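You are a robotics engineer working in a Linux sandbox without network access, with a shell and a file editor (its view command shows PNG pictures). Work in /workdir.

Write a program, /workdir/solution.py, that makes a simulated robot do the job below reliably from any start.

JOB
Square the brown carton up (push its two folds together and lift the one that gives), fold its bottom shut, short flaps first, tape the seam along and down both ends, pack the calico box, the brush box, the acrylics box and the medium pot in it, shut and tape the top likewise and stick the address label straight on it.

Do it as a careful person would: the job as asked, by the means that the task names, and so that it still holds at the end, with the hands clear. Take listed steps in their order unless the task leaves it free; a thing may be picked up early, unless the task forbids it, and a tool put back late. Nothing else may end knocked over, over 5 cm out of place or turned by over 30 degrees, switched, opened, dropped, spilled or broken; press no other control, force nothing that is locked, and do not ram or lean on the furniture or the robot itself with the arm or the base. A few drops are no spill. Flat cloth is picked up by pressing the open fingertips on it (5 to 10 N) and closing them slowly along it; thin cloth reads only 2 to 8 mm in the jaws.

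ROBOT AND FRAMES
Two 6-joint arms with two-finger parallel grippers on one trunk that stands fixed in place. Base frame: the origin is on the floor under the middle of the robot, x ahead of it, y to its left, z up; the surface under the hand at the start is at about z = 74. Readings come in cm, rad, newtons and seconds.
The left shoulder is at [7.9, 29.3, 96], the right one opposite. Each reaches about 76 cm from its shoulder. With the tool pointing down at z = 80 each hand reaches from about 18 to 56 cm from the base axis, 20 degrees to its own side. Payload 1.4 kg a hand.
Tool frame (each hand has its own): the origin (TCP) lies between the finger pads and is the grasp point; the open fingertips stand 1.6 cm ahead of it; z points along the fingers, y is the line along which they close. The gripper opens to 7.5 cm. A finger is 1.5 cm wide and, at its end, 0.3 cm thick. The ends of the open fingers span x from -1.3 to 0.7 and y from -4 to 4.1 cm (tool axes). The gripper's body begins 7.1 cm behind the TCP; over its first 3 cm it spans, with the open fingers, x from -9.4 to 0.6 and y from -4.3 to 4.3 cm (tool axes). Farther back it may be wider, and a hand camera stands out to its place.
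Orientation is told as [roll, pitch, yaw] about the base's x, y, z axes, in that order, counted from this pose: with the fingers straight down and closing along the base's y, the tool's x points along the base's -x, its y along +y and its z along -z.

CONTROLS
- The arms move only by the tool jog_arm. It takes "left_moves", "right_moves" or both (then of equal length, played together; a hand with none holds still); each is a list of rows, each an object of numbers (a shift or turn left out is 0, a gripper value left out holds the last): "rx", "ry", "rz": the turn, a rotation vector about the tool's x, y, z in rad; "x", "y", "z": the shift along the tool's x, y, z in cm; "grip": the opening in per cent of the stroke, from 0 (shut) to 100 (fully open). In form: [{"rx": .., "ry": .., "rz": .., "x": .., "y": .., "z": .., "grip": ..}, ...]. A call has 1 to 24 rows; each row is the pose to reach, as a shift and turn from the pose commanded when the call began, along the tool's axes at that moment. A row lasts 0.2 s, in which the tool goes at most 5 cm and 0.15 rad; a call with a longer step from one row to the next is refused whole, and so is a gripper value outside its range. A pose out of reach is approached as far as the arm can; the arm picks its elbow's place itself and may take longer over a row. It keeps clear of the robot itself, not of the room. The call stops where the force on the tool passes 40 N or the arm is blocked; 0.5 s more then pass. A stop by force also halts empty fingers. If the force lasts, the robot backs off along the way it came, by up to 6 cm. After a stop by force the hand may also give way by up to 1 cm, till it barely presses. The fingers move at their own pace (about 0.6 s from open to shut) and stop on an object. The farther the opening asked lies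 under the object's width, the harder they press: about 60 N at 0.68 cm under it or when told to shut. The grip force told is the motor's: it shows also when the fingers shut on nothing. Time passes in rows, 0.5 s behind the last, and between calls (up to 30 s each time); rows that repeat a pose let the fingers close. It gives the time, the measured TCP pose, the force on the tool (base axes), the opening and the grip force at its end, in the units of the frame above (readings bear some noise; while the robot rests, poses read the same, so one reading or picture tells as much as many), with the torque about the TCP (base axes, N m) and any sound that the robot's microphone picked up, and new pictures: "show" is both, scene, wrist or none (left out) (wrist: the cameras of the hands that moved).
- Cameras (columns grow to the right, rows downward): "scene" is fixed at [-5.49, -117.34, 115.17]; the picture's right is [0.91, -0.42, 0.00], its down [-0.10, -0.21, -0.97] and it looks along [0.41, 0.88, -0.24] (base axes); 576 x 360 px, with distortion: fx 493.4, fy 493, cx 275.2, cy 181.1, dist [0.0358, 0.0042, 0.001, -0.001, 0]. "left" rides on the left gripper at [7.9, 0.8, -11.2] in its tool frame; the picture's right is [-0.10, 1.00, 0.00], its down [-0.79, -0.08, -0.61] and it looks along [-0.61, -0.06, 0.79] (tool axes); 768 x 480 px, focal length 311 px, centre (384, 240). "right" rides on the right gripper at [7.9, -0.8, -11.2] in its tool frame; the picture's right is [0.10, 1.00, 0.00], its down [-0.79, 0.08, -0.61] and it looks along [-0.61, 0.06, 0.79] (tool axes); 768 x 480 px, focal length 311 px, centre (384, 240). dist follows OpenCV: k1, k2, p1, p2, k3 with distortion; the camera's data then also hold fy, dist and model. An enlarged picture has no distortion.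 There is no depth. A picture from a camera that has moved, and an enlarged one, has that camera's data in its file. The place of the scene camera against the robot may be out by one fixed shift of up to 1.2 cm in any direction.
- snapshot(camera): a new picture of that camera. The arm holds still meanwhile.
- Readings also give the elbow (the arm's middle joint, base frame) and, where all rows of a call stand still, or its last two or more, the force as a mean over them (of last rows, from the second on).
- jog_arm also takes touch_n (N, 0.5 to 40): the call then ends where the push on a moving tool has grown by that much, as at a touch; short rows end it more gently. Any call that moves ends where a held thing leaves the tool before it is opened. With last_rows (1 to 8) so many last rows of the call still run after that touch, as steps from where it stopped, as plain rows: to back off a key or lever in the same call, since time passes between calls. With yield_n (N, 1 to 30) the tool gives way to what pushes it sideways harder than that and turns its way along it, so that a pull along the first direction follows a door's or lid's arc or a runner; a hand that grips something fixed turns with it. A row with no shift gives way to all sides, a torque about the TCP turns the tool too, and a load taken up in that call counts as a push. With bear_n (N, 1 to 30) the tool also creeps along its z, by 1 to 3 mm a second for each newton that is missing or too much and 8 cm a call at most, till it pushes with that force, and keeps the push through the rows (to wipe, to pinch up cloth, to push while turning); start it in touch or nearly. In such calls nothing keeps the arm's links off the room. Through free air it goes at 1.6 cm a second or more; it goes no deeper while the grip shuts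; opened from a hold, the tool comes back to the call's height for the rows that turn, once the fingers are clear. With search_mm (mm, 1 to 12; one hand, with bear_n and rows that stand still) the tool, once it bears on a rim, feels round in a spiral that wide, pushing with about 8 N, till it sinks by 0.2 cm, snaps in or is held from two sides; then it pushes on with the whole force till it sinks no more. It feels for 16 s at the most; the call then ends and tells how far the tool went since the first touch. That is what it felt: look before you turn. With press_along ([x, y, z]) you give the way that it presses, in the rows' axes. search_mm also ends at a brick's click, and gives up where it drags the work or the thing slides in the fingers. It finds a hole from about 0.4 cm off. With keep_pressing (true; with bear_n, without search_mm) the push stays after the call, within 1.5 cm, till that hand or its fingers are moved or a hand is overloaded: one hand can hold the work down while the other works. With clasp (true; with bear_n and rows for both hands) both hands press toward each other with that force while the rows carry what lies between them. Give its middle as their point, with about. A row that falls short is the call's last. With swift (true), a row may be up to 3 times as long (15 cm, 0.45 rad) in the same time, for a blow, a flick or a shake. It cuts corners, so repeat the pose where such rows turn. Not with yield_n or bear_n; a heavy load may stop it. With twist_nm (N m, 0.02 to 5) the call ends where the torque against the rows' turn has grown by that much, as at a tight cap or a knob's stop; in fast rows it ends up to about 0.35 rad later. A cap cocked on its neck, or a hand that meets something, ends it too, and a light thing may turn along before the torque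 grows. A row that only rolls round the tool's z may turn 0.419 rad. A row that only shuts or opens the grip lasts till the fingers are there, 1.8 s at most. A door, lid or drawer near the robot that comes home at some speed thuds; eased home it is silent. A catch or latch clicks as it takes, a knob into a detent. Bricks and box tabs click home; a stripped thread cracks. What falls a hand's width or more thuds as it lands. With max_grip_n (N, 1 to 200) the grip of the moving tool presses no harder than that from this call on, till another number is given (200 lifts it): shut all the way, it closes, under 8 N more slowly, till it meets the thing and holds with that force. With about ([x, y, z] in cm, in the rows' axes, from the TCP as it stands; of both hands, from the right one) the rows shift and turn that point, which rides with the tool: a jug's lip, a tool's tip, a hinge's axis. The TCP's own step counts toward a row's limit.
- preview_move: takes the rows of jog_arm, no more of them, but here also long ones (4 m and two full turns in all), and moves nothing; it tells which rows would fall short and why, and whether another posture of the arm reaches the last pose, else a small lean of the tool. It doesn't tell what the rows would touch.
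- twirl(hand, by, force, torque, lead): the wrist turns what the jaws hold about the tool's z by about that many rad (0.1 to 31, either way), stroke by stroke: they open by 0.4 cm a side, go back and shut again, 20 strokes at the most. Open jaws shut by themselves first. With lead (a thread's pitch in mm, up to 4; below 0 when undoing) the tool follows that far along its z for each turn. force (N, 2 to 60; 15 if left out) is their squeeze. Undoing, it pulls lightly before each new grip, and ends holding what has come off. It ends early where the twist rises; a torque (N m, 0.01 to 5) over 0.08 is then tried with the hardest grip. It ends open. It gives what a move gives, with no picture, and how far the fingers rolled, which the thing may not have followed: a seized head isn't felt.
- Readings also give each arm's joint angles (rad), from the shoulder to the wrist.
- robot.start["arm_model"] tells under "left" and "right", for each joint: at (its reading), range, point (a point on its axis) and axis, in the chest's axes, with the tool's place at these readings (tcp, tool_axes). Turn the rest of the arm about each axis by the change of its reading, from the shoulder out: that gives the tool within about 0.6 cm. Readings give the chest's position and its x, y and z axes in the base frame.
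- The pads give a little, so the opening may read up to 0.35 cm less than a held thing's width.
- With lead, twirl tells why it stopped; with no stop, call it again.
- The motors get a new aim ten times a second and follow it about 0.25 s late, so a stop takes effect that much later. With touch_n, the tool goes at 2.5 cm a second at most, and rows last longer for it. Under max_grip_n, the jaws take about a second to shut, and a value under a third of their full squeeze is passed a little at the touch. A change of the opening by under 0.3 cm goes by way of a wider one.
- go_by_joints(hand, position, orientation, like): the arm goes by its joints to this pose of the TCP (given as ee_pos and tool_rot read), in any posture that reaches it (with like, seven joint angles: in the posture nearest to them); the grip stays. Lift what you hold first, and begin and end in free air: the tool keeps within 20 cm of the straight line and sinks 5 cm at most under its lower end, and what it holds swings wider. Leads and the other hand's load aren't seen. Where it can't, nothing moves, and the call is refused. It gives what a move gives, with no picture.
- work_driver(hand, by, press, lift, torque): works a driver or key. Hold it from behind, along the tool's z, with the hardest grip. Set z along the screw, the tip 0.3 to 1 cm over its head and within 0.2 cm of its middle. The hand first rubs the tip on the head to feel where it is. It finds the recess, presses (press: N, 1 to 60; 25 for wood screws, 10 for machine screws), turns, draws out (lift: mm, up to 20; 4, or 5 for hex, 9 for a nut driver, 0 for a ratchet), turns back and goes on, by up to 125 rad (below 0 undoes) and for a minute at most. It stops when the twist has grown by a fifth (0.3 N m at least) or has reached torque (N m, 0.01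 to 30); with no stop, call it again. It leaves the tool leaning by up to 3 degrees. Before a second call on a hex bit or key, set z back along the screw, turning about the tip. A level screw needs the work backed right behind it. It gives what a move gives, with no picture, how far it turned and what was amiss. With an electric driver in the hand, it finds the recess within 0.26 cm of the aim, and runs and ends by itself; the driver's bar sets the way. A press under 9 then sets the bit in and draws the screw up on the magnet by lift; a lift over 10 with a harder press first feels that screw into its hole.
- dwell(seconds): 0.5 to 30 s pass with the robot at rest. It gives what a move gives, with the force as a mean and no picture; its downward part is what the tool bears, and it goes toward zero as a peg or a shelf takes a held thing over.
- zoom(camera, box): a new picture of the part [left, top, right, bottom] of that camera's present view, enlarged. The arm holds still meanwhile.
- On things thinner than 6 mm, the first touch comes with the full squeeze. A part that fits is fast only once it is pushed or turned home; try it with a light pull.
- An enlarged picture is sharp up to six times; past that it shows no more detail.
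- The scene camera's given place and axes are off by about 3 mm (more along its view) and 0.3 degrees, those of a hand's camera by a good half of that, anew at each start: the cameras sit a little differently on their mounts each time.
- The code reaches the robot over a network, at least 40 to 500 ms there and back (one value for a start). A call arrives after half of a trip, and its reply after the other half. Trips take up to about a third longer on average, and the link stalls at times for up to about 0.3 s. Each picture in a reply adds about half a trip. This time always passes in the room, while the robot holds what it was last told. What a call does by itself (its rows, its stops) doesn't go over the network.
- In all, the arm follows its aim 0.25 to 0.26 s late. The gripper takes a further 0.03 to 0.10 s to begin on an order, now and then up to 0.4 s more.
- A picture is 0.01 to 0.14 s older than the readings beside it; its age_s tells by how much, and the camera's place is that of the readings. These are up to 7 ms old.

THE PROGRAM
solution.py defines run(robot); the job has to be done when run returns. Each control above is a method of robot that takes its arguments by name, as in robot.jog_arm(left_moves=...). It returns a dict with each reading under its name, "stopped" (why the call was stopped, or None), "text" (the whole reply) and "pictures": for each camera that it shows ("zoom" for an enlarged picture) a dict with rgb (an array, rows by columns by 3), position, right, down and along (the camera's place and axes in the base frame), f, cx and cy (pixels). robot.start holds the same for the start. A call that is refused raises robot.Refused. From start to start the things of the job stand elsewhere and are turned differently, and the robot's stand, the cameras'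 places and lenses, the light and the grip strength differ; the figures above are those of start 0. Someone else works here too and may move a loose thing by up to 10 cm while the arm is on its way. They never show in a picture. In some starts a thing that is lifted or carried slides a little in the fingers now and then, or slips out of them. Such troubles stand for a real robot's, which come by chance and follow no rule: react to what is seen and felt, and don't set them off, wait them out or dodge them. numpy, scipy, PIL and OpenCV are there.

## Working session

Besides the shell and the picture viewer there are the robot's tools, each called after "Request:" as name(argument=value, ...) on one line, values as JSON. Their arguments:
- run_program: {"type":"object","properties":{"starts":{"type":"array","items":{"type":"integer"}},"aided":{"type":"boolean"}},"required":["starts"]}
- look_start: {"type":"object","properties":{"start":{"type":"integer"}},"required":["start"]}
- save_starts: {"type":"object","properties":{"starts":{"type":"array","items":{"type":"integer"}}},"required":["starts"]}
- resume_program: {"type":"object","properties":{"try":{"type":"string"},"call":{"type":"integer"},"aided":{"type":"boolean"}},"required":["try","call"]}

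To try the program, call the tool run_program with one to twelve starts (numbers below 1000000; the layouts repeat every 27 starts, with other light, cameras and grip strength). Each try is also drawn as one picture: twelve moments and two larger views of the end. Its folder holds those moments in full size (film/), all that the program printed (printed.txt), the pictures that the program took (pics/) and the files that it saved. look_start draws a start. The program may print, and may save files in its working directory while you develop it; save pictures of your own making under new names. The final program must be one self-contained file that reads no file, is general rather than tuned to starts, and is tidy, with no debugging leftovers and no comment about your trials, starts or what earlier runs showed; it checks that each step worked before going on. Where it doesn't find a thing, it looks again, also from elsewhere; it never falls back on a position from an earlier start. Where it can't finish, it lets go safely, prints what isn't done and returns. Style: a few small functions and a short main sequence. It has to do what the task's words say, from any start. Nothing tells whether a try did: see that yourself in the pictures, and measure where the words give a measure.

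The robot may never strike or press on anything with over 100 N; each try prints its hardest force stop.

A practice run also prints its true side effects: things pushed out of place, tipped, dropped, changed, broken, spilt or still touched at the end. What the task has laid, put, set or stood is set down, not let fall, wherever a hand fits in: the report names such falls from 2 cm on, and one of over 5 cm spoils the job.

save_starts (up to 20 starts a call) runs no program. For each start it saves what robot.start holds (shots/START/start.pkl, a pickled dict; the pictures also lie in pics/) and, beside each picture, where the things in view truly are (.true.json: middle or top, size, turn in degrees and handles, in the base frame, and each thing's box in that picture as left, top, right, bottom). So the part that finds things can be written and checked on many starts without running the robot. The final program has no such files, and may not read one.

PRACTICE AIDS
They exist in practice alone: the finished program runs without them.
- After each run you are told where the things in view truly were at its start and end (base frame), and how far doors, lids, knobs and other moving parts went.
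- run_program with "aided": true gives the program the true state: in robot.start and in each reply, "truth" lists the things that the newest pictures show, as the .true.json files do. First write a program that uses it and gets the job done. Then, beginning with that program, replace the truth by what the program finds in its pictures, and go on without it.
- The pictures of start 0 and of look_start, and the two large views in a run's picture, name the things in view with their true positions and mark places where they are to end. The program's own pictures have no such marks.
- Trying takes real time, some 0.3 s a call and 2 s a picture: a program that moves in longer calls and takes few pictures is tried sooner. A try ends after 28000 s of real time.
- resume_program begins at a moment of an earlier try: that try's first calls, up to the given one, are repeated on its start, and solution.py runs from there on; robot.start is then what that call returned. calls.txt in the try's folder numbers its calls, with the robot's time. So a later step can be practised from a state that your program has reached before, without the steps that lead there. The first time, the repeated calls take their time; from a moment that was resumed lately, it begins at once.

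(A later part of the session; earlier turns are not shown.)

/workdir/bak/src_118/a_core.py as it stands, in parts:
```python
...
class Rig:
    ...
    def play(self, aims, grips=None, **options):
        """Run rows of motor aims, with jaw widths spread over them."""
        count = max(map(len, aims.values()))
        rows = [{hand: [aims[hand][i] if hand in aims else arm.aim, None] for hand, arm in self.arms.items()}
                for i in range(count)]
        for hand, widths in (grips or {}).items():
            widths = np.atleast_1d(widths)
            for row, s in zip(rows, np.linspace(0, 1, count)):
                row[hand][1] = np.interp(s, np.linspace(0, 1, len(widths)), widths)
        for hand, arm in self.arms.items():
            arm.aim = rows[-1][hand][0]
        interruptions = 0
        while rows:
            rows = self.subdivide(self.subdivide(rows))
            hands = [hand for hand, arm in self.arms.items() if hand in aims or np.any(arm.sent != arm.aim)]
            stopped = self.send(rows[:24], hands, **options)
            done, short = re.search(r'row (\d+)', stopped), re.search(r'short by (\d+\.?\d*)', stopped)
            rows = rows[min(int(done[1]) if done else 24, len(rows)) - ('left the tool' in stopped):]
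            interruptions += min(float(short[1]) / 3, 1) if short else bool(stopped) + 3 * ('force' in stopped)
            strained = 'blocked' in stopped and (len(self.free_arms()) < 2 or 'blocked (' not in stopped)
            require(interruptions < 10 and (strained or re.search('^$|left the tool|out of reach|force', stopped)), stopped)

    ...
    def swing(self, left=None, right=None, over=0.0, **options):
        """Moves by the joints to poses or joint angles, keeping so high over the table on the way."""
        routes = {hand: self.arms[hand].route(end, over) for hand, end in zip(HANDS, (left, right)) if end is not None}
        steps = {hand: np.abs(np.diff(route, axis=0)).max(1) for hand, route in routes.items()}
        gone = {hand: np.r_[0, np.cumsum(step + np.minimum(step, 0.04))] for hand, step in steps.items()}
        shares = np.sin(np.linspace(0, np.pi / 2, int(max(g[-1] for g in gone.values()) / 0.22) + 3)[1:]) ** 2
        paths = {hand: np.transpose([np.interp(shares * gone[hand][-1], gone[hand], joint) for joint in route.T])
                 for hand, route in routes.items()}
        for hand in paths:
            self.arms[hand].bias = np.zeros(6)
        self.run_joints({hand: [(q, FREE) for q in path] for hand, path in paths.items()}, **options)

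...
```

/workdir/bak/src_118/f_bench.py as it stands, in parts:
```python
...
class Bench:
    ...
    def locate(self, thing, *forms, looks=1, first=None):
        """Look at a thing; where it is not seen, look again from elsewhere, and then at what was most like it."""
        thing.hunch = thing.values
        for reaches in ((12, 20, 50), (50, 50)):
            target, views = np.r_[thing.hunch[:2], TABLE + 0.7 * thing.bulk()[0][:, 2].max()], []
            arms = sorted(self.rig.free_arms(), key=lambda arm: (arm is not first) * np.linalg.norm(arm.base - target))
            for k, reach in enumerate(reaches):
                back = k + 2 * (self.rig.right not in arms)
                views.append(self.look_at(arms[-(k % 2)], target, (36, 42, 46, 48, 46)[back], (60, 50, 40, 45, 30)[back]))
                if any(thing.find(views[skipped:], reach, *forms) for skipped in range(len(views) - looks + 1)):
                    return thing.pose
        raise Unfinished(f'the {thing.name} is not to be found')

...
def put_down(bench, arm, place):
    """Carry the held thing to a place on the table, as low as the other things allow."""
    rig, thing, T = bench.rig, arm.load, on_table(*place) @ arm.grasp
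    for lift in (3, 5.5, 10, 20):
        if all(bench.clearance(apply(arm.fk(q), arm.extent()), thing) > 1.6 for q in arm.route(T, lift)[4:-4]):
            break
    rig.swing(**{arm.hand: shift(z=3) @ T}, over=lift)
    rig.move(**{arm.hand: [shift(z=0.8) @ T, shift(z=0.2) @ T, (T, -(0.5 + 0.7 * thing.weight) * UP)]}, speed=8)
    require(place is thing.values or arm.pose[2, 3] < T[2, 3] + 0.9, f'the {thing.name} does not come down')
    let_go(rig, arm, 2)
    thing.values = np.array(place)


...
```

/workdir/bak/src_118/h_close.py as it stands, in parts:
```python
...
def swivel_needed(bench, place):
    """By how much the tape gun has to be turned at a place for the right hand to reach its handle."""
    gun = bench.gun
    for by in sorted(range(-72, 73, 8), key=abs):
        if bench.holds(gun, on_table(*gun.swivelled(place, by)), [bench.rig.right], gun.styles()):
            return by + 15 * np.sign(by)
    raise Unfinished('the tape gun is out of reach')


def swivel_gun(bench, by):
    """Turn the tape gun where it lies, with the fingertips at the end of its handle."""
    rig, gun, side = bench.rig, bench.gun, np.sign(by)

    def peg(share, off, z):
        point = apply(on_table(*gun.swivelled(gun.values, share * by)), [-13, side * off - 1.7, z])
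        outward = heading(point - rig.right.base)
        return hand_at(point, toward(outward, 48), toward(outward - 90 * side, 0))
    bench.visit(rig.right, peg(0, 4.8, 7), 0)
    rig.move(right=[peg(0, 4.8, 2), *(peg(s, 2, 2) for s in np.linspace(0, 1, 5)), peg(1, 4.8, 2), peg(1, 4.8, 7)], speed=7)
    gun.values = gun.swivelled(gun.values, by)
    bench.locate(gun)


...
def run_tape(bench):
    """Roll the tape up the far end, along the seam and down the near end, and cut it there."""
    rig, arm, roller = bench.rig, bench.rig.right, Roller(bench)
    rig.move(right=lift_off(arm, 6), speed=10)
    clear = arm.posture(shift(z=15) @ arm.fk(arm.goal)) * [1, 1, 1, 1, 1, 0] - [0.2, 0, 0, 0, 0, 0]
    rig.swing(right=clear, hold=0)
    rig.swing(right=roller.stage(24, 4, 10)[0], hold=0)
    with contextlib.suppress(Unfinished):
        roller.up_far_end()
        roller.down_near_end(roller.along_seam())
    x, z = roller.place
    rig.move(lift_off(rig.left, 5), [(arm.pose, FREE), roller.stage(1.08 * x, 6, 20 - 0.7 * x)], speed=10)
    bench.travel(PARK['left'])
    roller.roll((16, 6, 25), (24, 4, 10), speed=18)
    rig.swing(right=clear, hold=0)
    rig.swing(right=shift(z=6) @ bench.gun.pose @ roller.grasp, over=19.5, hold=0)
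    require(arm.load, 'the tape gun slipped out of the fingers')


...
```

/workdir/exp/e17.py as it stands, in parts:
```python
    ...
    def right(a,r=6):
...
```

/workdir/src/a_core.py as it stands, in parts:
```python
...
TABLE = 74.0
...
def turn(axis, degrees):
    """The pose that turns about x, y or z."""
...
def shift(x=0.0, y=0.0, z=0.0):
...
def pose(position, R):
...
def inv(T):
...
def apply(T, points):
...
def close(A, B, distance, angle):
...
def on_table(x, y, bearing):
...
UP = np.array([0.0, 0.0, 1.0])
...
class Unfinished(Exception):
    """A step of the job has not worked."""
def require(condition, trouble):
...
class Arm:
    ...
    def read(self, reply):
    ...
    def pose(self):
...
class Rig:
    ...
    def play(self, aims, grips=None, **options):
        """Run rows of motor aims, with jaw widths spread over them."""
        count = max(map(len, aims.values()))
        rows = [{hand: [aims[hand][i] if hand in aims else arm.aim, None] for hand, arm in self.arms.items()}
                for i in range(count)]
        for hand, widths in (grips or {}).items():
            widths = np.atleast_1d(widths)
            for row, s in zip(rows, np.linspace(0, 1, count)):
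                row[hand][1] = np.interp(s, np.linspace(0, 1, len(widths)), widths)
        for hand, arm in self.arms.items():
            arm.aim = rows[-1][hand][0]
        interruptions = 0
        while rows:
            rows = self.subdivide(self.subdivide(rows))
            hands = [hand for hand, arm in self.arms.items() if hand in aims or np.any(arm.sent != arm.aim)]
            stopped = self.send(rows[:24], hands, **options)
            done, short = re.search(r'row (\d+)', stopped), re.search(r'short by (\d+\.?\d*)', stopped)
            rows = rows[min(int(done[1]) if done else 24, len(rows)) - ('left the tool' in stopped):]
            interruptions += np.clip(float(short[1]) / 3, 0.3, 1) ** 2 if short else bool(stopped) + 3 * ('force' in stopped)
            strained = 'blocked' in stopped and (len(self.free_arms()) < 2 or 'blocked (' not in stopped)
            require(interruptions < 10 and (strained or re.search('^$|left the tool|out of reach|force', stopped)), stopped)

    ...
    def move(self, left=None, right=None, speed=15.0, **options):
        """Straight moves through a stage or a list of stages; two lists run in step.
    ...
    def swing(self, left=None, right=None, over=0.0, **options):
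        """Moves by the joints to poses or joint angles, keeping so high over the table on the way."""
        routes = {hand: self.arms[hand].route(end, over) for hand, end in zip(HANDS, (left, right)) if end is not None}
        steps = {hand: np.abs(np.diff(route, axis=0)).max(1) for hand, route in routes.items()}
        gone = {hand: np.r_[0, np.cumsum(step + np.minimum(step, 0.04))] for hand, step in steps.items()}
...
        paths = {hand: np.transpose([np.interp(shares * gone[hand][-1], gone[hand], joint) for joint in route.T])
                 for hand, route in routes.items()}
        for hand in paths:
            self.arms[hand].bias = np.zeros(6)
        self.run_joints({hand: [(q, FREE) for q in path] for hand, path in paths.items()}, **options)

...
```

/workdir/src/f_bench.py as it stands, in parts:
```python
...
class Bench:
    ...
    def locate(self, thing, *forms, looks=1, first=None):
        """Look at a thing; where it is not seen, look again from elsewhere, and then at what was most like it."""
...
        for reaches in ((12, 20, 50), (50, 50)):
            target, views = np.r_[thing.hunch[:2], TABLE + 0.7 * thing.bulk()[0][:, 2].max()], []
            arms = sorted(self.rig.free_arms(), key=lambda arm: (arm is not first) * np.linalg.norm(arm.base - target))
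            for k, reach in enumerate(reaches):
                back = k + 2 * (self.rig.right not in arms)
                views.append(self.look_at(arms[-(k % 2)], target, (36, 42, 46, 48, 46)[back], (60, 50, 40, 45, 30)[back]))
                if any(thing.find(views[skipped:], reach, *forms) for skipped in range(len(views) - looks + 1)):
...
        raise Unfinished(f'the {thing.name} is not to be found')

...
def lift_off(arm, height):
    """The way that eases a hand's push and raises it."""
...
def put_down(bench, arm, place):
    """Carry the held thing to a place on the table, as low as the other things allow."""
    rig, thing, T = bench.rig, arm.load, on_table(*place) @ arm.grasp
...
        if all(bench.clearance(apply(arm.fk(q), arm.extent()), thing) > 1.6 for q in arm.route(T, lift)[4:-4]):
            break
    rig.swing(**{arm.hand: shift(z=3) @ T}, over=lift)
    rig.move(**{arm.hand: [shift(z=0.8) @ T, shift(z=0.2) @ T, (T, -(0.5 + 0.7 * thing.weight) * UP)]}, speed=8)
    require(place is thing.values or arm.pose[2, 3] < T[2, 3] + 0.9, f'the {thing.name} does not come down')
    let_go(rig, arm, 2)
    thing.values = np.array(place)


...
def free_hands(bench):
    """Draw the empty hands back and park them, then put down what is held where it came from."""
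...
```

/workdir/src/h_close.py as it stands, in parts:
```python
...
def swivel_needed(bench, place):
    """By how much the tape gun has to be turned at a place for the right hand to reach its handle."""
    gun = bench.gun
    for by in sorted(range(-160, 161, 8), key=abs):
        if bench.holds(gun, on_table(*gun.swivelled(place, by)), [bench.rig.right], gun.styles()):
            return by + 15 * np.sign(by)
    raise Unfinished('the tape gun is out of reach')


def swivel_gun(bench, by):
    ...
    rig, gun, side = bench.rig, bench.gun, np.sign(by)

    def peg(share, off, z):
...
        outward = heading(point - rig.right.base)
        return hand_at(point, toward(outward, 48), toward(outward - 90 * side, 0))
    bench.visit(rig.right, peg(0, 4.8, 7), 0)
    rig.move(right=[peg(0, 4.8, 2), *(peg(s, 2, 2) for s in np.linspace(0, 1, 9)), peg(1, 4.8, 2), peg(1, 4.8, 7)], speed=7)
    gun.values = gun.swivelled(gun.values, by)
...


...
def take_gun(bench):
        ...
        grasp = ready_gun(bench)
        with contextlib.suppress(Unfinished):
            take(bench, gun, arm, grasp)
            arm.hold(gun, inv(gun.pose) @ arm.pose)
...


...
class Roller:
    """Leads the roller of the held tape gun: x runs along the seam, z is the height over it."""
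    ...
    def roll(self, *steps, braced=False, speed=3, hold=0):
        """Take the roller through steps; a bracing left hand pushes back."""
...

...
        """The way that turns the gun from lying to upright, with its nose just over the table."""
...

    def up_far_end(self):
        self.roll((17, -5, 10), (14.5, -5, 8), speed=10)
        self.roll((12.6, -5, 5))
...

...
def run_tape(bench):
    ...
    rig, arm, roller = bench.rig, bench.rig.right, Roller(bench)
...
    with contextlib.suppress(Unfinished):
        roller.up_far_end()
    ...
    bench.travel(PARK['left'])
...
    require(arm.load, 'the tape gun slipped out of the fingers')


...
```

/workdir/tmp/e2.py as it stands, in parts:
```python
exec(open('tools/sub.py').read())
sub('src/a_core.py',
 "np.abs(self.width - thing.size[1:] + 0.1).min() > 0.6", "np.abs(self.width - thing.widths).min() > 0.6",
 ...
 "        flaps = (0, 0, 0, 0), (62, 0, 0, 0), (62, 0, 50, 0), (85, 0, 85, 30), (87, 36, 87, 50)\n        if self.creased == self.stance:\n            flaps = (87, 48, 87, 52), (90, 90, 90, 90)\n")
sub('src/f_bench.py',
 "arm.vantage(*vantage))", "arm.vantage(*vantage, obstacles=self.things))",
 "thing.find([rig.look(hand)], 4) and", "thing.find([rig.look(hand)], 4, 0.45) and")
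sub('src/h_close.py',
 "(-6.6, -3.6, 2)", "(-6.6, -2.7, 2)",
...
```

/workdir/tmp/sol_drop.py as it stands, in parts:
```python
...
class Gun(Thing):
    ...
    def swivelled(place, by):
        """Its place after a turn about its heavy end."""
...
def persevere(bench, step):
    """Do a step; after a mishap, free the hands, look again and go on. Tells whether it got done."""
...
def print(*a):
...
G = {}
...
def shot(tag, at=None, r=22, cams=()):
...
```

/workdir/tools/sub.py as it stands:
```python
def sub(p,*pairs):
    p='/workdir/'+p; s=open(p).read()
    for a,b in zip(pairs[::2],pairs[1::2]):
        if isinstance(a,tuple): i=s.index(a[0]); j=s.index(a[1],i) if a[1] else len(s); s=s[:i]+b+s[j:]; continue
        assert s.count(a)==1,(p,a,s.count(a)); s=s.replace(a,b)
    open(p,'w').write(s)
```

```bash
cd /workdir; cat > /tmp/e.py <<'EOF'
exec(open('tools/sub.py').read())
sub('src/a_core.py',
"min(float(short[1]) / 3, 1) if short else","np.clip(float(short[1]) / 3, 0.3, 1) ** 2 if short else",
"""        shares = np.sin(np.linspace(0, np.pi / 2, int(max(g[-1] for g in gone.values()) / 0.22) + 3)[1:]) ** 2
""",
"""        count = max(int(gone[hand][-1] / (0.12 if self.arms[hand].load else 0.22)) for hand in routes) + 3
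        shares = np.sin(np.linspace(0, np.pi / 2, count)[1:]) ** 2
""")
sub('src/f_bench.py',
"for lift in (3, 5.5, 10, 20):","for lift in (3, 5.5, 7.5, 10, 14, 20):",
"""        thing.hunch = thing.values
        for reaches""","""        thing.hunch, expected = thing.values, thing.pose
        for reaches""",
"""                    return thing.pose
        raise Unfinished(f'the {thing.name} is not to be found')""",
"""                    return thing.pose if close(expected, thing.pose, 13, 181) else self.locate(thing, *forms)
        raise Unfinished(f'the {thing.name} is not to be found')""")
sub('src/h_close.py',
"sorted(range(-72, 73, 8), key=abs)","sorted(range(-160, 161, 8), key=abs)",
"""    def peg(share, off, z):
        point = apply(on_table(*gun.swivelled(gun.values, share * by)), [-13, side * off - 1.7, z])
        outward""",
"""    def peg(share, off, z):
        end, middle = apply(on_table(*gun.swivelled(gun.values, share * by)), [[x, side * off - 1.7, z] for x in (-13, -9)])
        point = end if np.hypot(*(end - rig.right.base)[:2]) < 68 else middle
        outward""",
"np.linspace(0, 1, 5)), peg(1, 4.8, 2)","np.linspace(0, 1, 9)), peg(1, 4.8, 2)",
"""    def up_far_end(self):
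""",
"""    def raising_way(self):
        \"\"\"The way that turns the gun from lying to upright, with its nose just over the table.\"\"\"
        def held(x, y, bearing, pitch):
            T = self.K @ shift(x, y) @ turn('z', bearing) @ turn('y', pitch) @ shift(-3.7, -1, -2.9)
            return shift(z=TABLE + 3 - apply(T, [15.4, 0, 0])[2]) @ T @ self.grasp
        return [held(*step) for step in ((27, -16, 110, 22), (24, -17, 135, 38), (23, -18, 160, 50),
                                         (23, -17, 210, 62), (24, -10, 255, 74), (25, -1, 270, 82))]

    def up_far_end(self):
""",
("    rig.move(right=lift_off(arm, 6), speed=10)\n","    with contextlib.suppress(Unfinished):\n        roller.up"),
"""    raising = roller.raising_way()
    rig.move(right=lift_off(arm, 3.5) + raising, speed=12, hold=0)
""",
("    roller.roll((16, 6, 25), (24, 4, 10), speed=18)\n","    require(arm.load, 'the tape gun slipped"),
"""    roller.roll((17, 6, 25), (20, 3, 10), speed=18)
    rig.move(right=raising[::-1] + [shift(z=5) @ bench.gun.pose @ roller.grasp], speed=12, hold=0)
""")
EOF
python3 /tmp/e.py; sed -n '/^def run_tape/,/^def taped/p' src/h_close.py; cat > exp/drop.py <<'EOF'
def experiment(rig,S):
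    b=S['bench']; arm=rig.right; G['patience']=30; R=G['rec']
    def tr():
        t=R.truth['red tape gun']; return f"true {t['centre']} y{t['yaw']} t{t['tilt']}"
    for k in KEYS:
        if not persevere(b,take_gun): return print('GAVE UP',tr())
        roller=Roller(b); way=roller.raising_way()
        rig.move(right=lift_off(arm,3.5),speed=12)
        for T in way[:k]:
            rig.move(right=T,speed=12,hold=0)
            if k==KEYS[0]: print('  key',tr(),'nose',apply(arm.pose@inv(arm.grasp),[15.4,-4,0]))
        rig.play({'right':[arm.aim]*3})
        try: rig.play({'right':[arm.aim]*6},dict(right=3.4))
        except Unfinished: pass
        free_hands(b); shot('drop',[55,-35,80],30); print('== dropped at key',k,tr())
    print(persevere(b,take_gun),tr())
KEYS=(6,4,3,5)
EOF
./mk exp/drop.py runs/118_start133/ck_stand1.pkl nodry; grep checkpoint runs/118_start133/out.txt | head -5; cp solution.py tmp/sol_drop.py; ./go end; ./dryall 133 155 | grep -i "run_tape\|lean\|limit\|EXC\|gun"; cp tmp/sol_drop.py solution.py
```

```text
def run_tape(bench):
    """Roll the tape up the far end, along the seam and down the near end, and cut it there."""
    rig, arm, roller = bench.rig, bench.rig.right, Roller(bench)
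    raising = roller.raising_way()
    rig.move(right=lift_off(arm, 3.5) + raising, speed=12, hold=0)
    with contextlib.suppress(Unfinished):
        roller.up_far_end()
        roller.down_near_end(roller.along_seam())
    x, z = roller.place
    rig.move(lift_off(rig.left, 5), [(arm.pose, FREE), roller.stage(1.08 * x, 6, 20 - 0.7 * x)], speed=10)
    bench.travel(PARK['left'])
    roller.roll((17, 6, 25), (20, 3, 10), speed=18)
    rig.move(right=raising[::-1] + [shift(z=5) @ bench.gun.pose @ roller.grasp], speed=12, hold=0)
    require(arm.load, 'the tape gun slipped out of the fingers')


def taped(bench):
18:18:23
== checkpoint cal at call 21, 36 s, real 73
== checkpoint room at call 38, 79 s, real 145
== checkpoint square at call 60, 159 s, real 263
== checkpoint stand1 at call 96, 259 s, real 413
== checkpoint fold1 at call 146, 400 s, real 645
18:18:24
lean along_seam left n=2: 133: -11 , 155: -9 
run_tape>along_seam LR n=2: 133: 3.1 tipA-groller, 155: 3.1 tipA-groller
lean run_tape right n=2: 155: -13 , 133: -11 
lean roll_right_flap right n=1: 155: -9 
```

Request:
resume_program(try="118_start133", call=96, aided=true)

```text
start 133: the program ran to its end; ended at 705 s after 142 calls; force stops 0; side effects: none; picture: runs/119_start133/film.png
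truly, at the start (base frame, cm): brown carton middle [48.7, -12.6, 74.2], turned -87.0 degrees; calico box middle [36.6, 0.4, 75.8], turned 16.0 degrees; brown carton inside top [44.5, -12.9, 81.8], turned -87.0 degrees; brush box middle [36.8, 6.3, 75.0], turned 11.0 degrees; acrylics box middle [27.7, 18.4, 75.7], turned -111.0 degrees; medium pot middle [46.3, 25.9, 75.9], turned 19.0 degrees; address label middle [53.1, 14.5, 81.5], turned -98.0 degrees; brown carton left bottom flap middle [40.2, -9.6, 74.8], turned to 0.0 degrees (shut 90.0, open 0.0); brown carton front bottom flap middle [40.0, -13.1, 74.2], turned to 0.0 degrees (shut 90.0, open 0.0); brown carton left wall middle [48.5, -9.1, 74.8], turned to 2.0 degrees (shut 90.0, open 0.0); brown carton back bottom flap middle [40.9, -28.1, 75.1], turned to 0.0 degrees (shut 90.0, open 0.0); label feeder middle [56.9, 14.0, 77.7], turned -98.0 degrees; brown carton right bottom flap middle [41.5, -31.6, 74.4], turned to -0.0 degrees (shut 90.0, open 0.0); brown carton back wall middle [49.5, -27.6, 75.1], turned to 178.0 degrees (shut 90.0, open 0.0); brown carton left top flap middle [56.7, -8.6, 74.8], turned to 0.0 degrees (shut 90.0, open 0.0); brown carton right wall middle [49.8, -31.1, 74.4], turned to 2.0 degrees (shut 90.0, open 0.0)
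truly, at the end (base frame, cm): brown carton middle [31.2, -19.7, 86.4], turned -39.0 degrees; address label middle [53.1, 14.5, 81.5], turned -98.0 degrees; brown carton front bottom flap middle [31.2, -19.7, 95.0], turned to 0.0 degrees (shut 90.0, open 0.0); brown carton right bottom flap middle [46.0, -22.1, 94.6], turned to 0.5 degrees (shut 90.0, open 0.0); used round brush middle [17.0, 53.8, 84.1], turned -45.0 degrees; used flat brush middle [18.0, 54.1, 84.6], turned -45.0 degrees; brown carton right wall middle [46.1, -22.1, 86.4], turned to 75.3 degrees (shut 90.0, open 0.0); used filbert brush middle [18.2, 55.3, 83.6], turned -45.0 degrees; brown carton left bottom flap middle [28.7, -8.1, 94.6], turned to 1.0 degrees (shut 90.0, open 0.0); brown carton front top flap middle [31.3, -19.6, 77.8], turned to 1.7 degrees (shut 90.0, open 0.0); brown carton back bottom flap middle [43.5, -10.5, 95.0], turned to 0.9 degrees (shut 90.0, open 0.0); brown brush pot middle [16.3, 55.9, 80.2], turned -45.0 degrees; brown carton right top flap middle [46.0, -22.0, 78.2], turned to 1.1 degrees (shut 90.0, open 0.0); brown carton back wall middle [43.5, -10.4, 86.4], turned to 104.7 degrees (shut 90.0, open 0.0); red tape gun middle [60.5, -29.1, 78.9], turned 152.0 degrees; brown carton back top flap middle [43.6, -10.4, 77.8], turned to -1.3 degrees (shut 90.0, open 0.0)
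truly, parts that move: brown carton left bottom flap turns from 90 (shut) to 0 (open) degrees: 0 at the start, 0 to 2.8 on the way, 1 at the end; brown carton front bottom flap turns from 90 (shut) to 0 (open) degrees: 0 at the start, 0 to 0.3 on the way, 0 at the end; brown carton left wall turns from 90 (shut) to 0 (open) degrees: 2 at the start, 2 to 135 on the way, 75.3 at the end; brown carton back bottom flap turns from 90 (shut) to 0 (open) degrees: 0 at the start, 0 to 3 on the way, 0.9 at the end; brown carton right bottom flap turns from 90 (shut) to 0 (open) degrees: -0 at the start, -0 to 0.5 on the way, 0.5 at the end; brown carton back wall turns from 90 (shut) to 0 (open) degrees: 178 at the start, 45 to 178 on the way, 104.7 at the end; brown carton left top flap turns from 90 (shut) to 0 (open) degrees: 0 at the start, 0 to 0.1 on the way, 0.1 at the end; brown carton right wall turns from 90 (shut) to 0 (open) degrees: 2 at the start, 2 to 135 on the way, 75.3 at the end
```

```bash
cd /workdir; cut -c1-150 runs/119_start133/out.txt | grep -v "find carton" | head -90
```

```text
[98] find tape g  s0.83 58.5,-48.5,43.4  err -.2,.4,.4 
[101] find tape g  s0.84 59.0,-49.2,42.5  err .3,-.3,-.5 
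[108] find tape g  s0.62 59.2,-49.1,44.5  err .3,.0,2.5 
  key true [53.5, -47.4, 84.6] y64.0 t20 nose [ 63.9 -37.5  77. ]
  key true [51.5, -45.4, 87.5] y89.0 t37 nose [ 56.4 -34.8  76.3]
  key true [51.2, -44.0, 89.9] y116.0 t49 nose [ 51.6 -35.   76.5]
  key true [51.7, -41.7, 91.3] y165.0 t61 nose [ 48.1 -36.3  76.6]
  key true [55.9, -36.8, 92.2] y-150.0 t73 nose [ 52.3 -33.8  76.7]
  key true [62.4, -31.4, 92.3] y-131.0 t81 nose [ 59.7 -28.1  76.6]
== dropped at key 6 true [60.5, -29.1, 78.9] y152.0 t90
[123] find tape g FAILED s0.34 65.0,-28.7,42.5  err 4.5,0.4,-109.5 
[126] find tape g FAILED s0.18 65.0,-28.7,42.5  err 4.5,0.4,-109.5 
[126] find tape g FAILED s0.34 65.0,-28.7,42.5  err 4.5,0.4,-109.5 
[128] find tape g FAILED s0.33 65.0,-28.7,42.5  err 4.5,0.4,-109.5 
[128] find tape g FAILED s0.34 65.0,-28.7,42.5  err 4.5,0.4,-109.5 
[128] find tape g FAILED s0.46 65.0,-28.7,42.5  err 4.5,0.4,-109.5 
[130] find tape g FAILED s0.36 65.0,-28.7,42.5  err 4.5,0.4,-109.5 
[133] find tape g FAILED s0.22 65.0,-28.7,42.5   
[133] find tape g FAILED s0.00 65.0,-28.7,42.5   
Mishap: the tape gun is not to be found.
   at [133] take_gun>ready_gun>locate
[143] find tape g FAILED s0.32 65.0,-28.7,42.5  err 4.5,0.4,-109.5 
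[146] find tape g FAILED s0.21 65.0,-28.7,42.5   
[146] find tape g FAILED s0.35 65.0,-28.7,42.5   
[148] find tape g FAILED s0.28 65.0,-28.7,42.5  err 4.5,0.4,-109.5 
[148] find tape g FAILED s0.34 65.0,-28.7,42.5  err 4.5,0.4,-109.5 
[148] find tape g FAILED s0.45 65.0,-28.7,42.5  err 4.5,0.4,-109.5 
[150] find tape g FAILED s0.37 65.0,-28.7,42.5  err 4.5,0.4,-109.5 
[153] find tape g FAILED s0.22 65.0,-28.7,42.5   
[153] find tape g FAILED s0.00 65.0,-28.7,42.5   
Mishap: the tape gun is not to be found.
   at [153] take_gun>ready_gun>locate
[163] find tape g FAILED s0.33 65.0,-28.7,42.5  err 4.5,0.4,-109.5 
[166] find tape g FAILED s0.17 65.0,-28.7,42.5   
[166] find tape g FAILED s0.00 65.0,-28.7,42.5   
[169] find tape g FAILED s0.19 65.0,-28.7,42.5  err 4.5,0.4,-109.5 
[169] find tape g FAILED s0.18 65.0,-28.7,42.5  err 4.5,0.4,-109.5 
[169] find tape g FAILED s0.46 65.0,-28.7,42.5  err 4.5,0.4,-109.5 
[171] find tape g FAILED s0.37 65.0,-28.7,42.5  err 4.5,0.4,-109.5 
[174] find tape g FAILED s0.19 65.0,-28.7,42.5   
[174] find tape g FAILED s0.00 65.0,-28.7,42.5   
Mishap: the tape gun is not to be found.
   at [174] take_gun>ready_gun>locate
[184] find tape g FAILED s0.35 65.0,-28.7,42.5  err 4.5,0.4,-109.5 
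[187] find tape g FAILED s0.16 65.0,-28.7,42.5   
[187] find tape g FAILED s0.00 65.0,-28.7,42.5   
[190] find tape g FAILED s0.21 65.0,-28.7,42.5  err 4.5,0.4,-109.5 
[190] find tape g FAILED s0.24 65.0,-28.7,42.5  err 4.5,0.4,-109.5 
[190] find tape g FAILED s0.46 65.0,-28.7,42.5  err 4.5,0.4,-109.5 
[192] find tape g FAILED s0.36 65.0,-28.7,42.5  err 4.5,0.4,-109.5 
   [193] !! stopped in row 24 (left hand): blocked (hand on something outside)
Mishap: stopped in row 24 (left hand): the arm was blocked (hand on something outside); the commanded pose is now the measured one.
   at [193] take_gun>ready_gun>locate>look_at>visit>travel>swing
[203] find tape g FAILED s0.35 65.0,-28.7,42.5  err 4.5,0.4,-109.5 
[206] find tape g FAILED s0.22 65.0,-28.7,42.5   
[206] find tape g FAILED s0.00 65.0,-28.7,42.5   
[209] find tape g FAILED s0.22 65.0,-28.7,42.5  err 4.5,0.4,-109.5 
[209] find tape g FAILED s0.24 65.0,-28.7,42.5  err 4.5,0.4,-109.5 
[209] find tape g FAILED s0.47 65.0,-28.7,42.5  err 4.5,0.4,-109.5 
[211] find tape g FAILED s0.37 65.0,-28.7,42.5  err 4.5,0.4,-109.5 
[214] find tape g FAILED s0.19 65.0,-28.7,42.5   
[214] find tape g FAILED s0.00 65.0,-28.7,42.5   
Mishap: the tape gun is not to be found.
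   at [214] take_gun>ready_gun>locate
[224] find tape g FAILED s0.34 65.0,-28.7,42.5  err 4.5,0.4,-109.5 
[227] find tape g FAILED s0.23 65.0,-28.7,42.5  err 4.5,0.4,-109.5 
[227] find tape g FAILED s0.29 65.0,-28.7,42.5  err 4.5,0.4,-109.5 
[229] find tape g FAILED s0.24 65.0,-28.7,42.5  err 4.5,0.4,-109.5 
[229] find tape g FAILED s0.27 65.0,-28.7,42.5  err 4.5,0.4,-109.5 
[229] find tape g FAILED s0.47 65.0,-28.7,42.5  err 4.5,0.4,-109.5 
[231] find tape g FAILED s0.35 65.0,-28.7,42.5  err 4.5,0.4,-109.5 
[234] find tape g FAILED s0.15 65.0,-28.7,42.5   
[234] find tape g FAILED s0.02 65.0,-28.7,42.5   
Mishap: the tape gun is not to be found.
   at [234] take_gun>ready_gun>locate
GAVE UP true [60.5, -29.1, 78.9] y152.0 t90
end 238 calls 705 s real 375 cpu 121
```

```bash
cd /workdir && ls runs/119_start133/v/*drop*jpg; ls runs/114_start128/v/*ftap.jpg | tail -12 | tr '\n' ' '; python3 - <<'EOF'
import cv2,glob,numpy as np
f=[glob.glob('runs/119_start133/v/*drop*.jpg')[0],'runs/119_start133/v/123_ftap.jpg']+[g for g in sorted(glob.glob('runs/114_start128/v/*ftap.jpg')) if int(g.split('/')[-1][:3])>232][:3:2]
im=[cv2.resize(cv2.imread(g),(640,400)) for g in f]
cv2.imwrite('tmp/o.png',np.vstack([np.hstack(im[:2]),np.hstack(im[2:4])]))
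EOF
```

```text
runs/119_start133/v/121_drop_s.jpg
runs/114_start128/v/310_ftap.jpg runs/114_start128/v/313_ftap.jpg runs/114_start128/v/315_ftap.jpg runs/114_start128/v/338_ftap.jpg runs/114_start128/v/341_ftap.jpg runs/114_start128/v/344_ftap.jpg runs/114_start128/v/346_ftap.jpg runs/114_start128/v/374_ftap.jpg runs/114_start128/v/377_ftap.jpg runs/114_start128/v/380_ftap.jpg runs/114_start128/v/382_ftap.jpg runs/114_start128/v/385_ftap.jpg 
```

View /workdir/tmp/o.png

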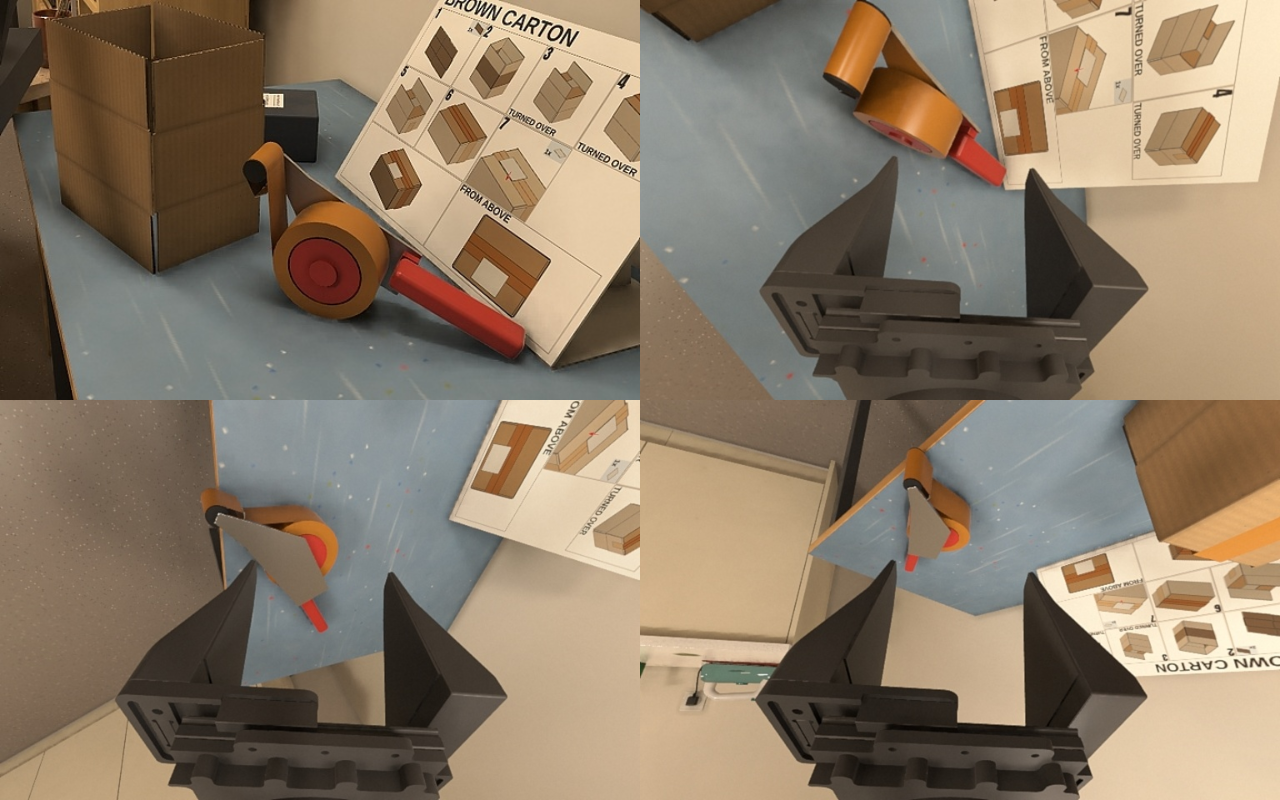

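```bash
cd /workdir && cat src/d_see.py
```

```text
# ---------------------------------------------------------------- finding shapes in pictures

TINTS = {'table': (-0.19, 0.18, 0.8), 'card': (0.15, -0.27, 0.7), 'tape': (0.36, -0.55, 0.6),
         'cream': (-0.04, -0.07, 1.15), 'red': (0.75, -0.1, 0.55), 'blue': (-0.52, 0.48, 0.4),
         'green': (-0.55, -0.3, 0.4), 'white': (-0.1, 0.12, 1.35), 'black': (-0.07, 0.09, 0.15),
         'grey': (0.01, -0.01, 0.15)}   # log red and blue over green, and log brightness, against the gripper


def tint(rgb):
    return np.log(rgb + 4.0) @ np.array([[1, 0, 1 / 3], [-1, -1, 1 / 3], [0, 1, 1 / 3]])


def likeness(view, rgb, names):
    """How likely it is that pixels of a view have one of the named colours."""
    weights = np.array([1, 1, 0.25]) / 0.07
    known = np.array(list(TINTS.values())) * weights
    odds = (tint(rgb) - tint(view.grey)) * weights @ known.T - (known ** 2).sum(1) / 2
    odds = np.exp(odds - odds.max(-1, keepdims=True))
    return odds @ np.isin(list(TINTS), names) / odds.sum(-1)


def chart(views, names, frame, size, scale):
    """For each cell of a plane: in how many views it has a named colour, and in how many it is seen."""
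    votes, seen = np.zeros((2, int(size[1] * scale), int(size[0] * scale)), np.float32)
    for view in views:
        flat, valid = view.flatten(frame, size, scale)
        votes[valid > 0] += likeness(view, flat[valid > 0], names)
        seen += valid > 0
    return votes, seen


def tape_contrast(view, K, x, z=0.0):
    """How much the colour by the seam differs from that of the card beside it, at a place of the carton's mouth."""
    pixels = view.project(apply(K, lattice([x], (-1, 1, -4.2, 4.2), [z + 0.35])))
    colours = tint(np.array([cv2.getRectSubPix(view.rgb, (3, 3), pixel).mean((0, 1)) for pixel in pixels]))
    return np.linalg.norm([0.5, 0.5, -0.5, -0.5] @ colours * [1, 1, 0.3])


def prism(outline, low, high):
    return np.array([[x, y, z] for z in (low, high) for x, y in outline], float)


def block(xs, ys, zs):
    return prism([(xs[0], ys[0]), (xs[1], ys[0]), (xs[1], ys[1]), (xs[0], ys[1])], *zs)


def drum(x, y, radius, zs):
    return prism([(x, y) + radius * toward(a, 0)[:2] for a in range(0, 360, 20)], *zs)


def spot(views, names, slices, middle, reach, bearings):
    """The x, y and bearing at which slices (level, parts that the last view casts on it) best match a colour."""
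    scale, last = 2, views[-1]
    shadows = [[[last.cast(apply(on_table(*middle[:2], bearing), part), TABLE + z) - middle[:2] for part in parts]
                for z, parts in slices] for bearing in bearings]
    half = int(max(np.abs(part).max() for shadow in shadows for parts in shadow for part in parts)) + 3
    corner, size = np.subtract(middle[:2], reach + half), [2 * (reach + half)] * 2
    charts = [chart(views, names, shift(*corner, TABLE + z), size, scale) for z, _ in slices]
    charts = [(votes - 0.4 * seen) / (seen + 0.5) for votes, seen in charts]
    found = []
    for bearing, shadow in zip(bearings, shadows):
        score = 0
        for evidence, parts in zip(charts, shadow):
            inside = np.zeros([2 * half * scale + 1] * 2, np.float32)
            for part in parts:
                paint(inside, (part + half) * scale, 1)
            rim = cv2.dilate(inside, cv2.getStructuringElement(cv2.MORPH_ELLIPSE, (7, 7))) - inside
            score = score + cv2.matchTemplate(evidence, inside / inside.sum() - rim / rim.sum(), cv2.TM_CCORR)
        _, best, _, cell = cv2.minMaxLoc(score)
        found.append((best, *corner + half + np.array(cell) / scale, bearing))
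    return max(found)[1:]


def first_hit(solids, eye, rays):
    """How far along each ray it meets the first of some prisms."""
    nearest = np.full(len(rays), np.inf)
    for solid in solids:
        low, high = np.split(solid, 2)
        up = high[:1] - low[:1]
        normals = unit(np.r_[np.cross(np.roll(low, -1, 0) - low, up), up, -up])
        slopes = rays @ normals.T + 1e-12
        meets = (((np.r_[low, high[:1], low[:1]] - eye) * normals).sum(1) - 0.02) / slopes
        enter, leave = np.where(slopes < 0, meets, 0).max(1), np.where(slopes > 0, meets, np.inf).min(1)
        nearest = np.where(enter < leave, np.minimum(nearest, enter), nearest)
    return nearest


def edge_marks(solids, spacing):
    """Marks along the edges of prisms, as weights of their corners, and the like for the edges' directions."""
    corners, marks, along, first = np.concatenate(solids), [], [], 0
    pick = np.eye(len(corners))
    for n in (len(solid) // 2 for solid in solids):
        for i in range(n):
            for a, b in first + np.array([(i, (i + 1) % n), (n + i, n + (i + 1) % n), (i, n + i)][:2 + (n == 4)]):
                count = round(np.linalg.norm(corners[a] - corners[b]) / spacing)
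                marks += [pick[a] + (pick[b] - pick[a]) * (k + 0.5) / count for k in range(count)]
                along += [pick[b] - pick[a]] * count
        first += 2 * n
    return np.array(marks), np.array(along)


def edges_near(view, names, solids, points, along, span):
    """Which edge marks a view sees, their normals, which lie on the outline, and edge strength across them."""
    eye, pixels = view.T[:3, 3], view.project(points)
    normals = unit(view.project(points + 0.01 * along) - pixels + 1e-9)[:, ::-1] * [1, -1]
    ahead, behind = (np.isfinite(first_hit(solids, eye, view.rays(pixels + s * normals))) for s in (1.5, -1.5))
    normals[ahead] *= -1
    grid = (pixels[:, None] + normals[:, None] * np.arange(-span - 3, span + 4)[:, None]).astype(np.float32)
    rgb = cv2.remap(view.rgb, grid, None, cv2.INTER_LINEAR).astype(float)
    free = cv2.remap(view.free, grid, None, cv2.INTER_NEAREST) > 0
    seen = (first_hit(solids, eye, points - eye) > 1) & free[:, span] & free[:, span + 6]
    like, outline = likeness(view, rgb, names), ahead != behind
    step = np.linalg.norm(rgb[:, 4:-2] - rgb[:, 2:-4], axis=2) * free[:, 6:] * free[:, :-6]
    peak = cv2.dilate(step, np.ones((1, 5)))
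    sides = like[:, :-6] * np.where(outline[:, None], 1 - 0.8 * like[:, 6:], 0.5 * like[:, 6:])
    return seen, normals, outline, sides * (step / (peak + 1e-6)) ** 4 * np.tanh((peak / 20) ** 2)


def fit(views, names, shape, guess, spread, blur=1.0):
    """The parameters at which a shape's edges lie on those in the views, and the share of its outline that does."""
    values = np.array(guess, float)
    marks, along = edge_marks(shape(values), 0.5 if len(shape(values)) < 3 else 1.0)
    for width in np.geomspace(blur, 0.2, 9):
        solids = shape(values)
        corners = np.concatenate(solids)
        points = marks @ corners
        nudged = np.array([marks @ np.concatenate(shape(values + 0.01 * e)) for e in np.diag(spread)])
        normal, pull, support = np.eye(len(values)), (guess - values) / spread, []
        for view in views:
            scale = view.K[0, 0] / np.maximum(apply(inv(view.T), points)[:, 2:], 8)
            span = int(min(2.2 * width * np.median(scale), 40)) + 3
            seen, normals, outline, strength = edges_near(view, names, solids, points, along @ corners, span)
            offsets = np.arange(-span, span + 1) / scale
            odds = strength * np.exp(-offsets ** 2 / (2 * (width ** 2 + scale ** -2))) * seen[:, None]
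            trust = odds.sum(1) / (odds.sum(1) + 0.4)
            miss = (odds * offsets).sum(1) / (odds.sum(1) + 1e-9)
            J = ((view.project(nudged) - view.project(points)) * normals).sum(2).T / scale / 0.01
            normal += J.T * trust @ J / (1.5 * width) ** 2
            pull += J.T * trust @ miss / (1.5 * width) ** 2
            support += list(trust[seen & outline] > 0.4)
        values += 1.3 * np.linalg.solve(normal, pull) * spread
    return values, sum(support) / (len(support) + 8)
```

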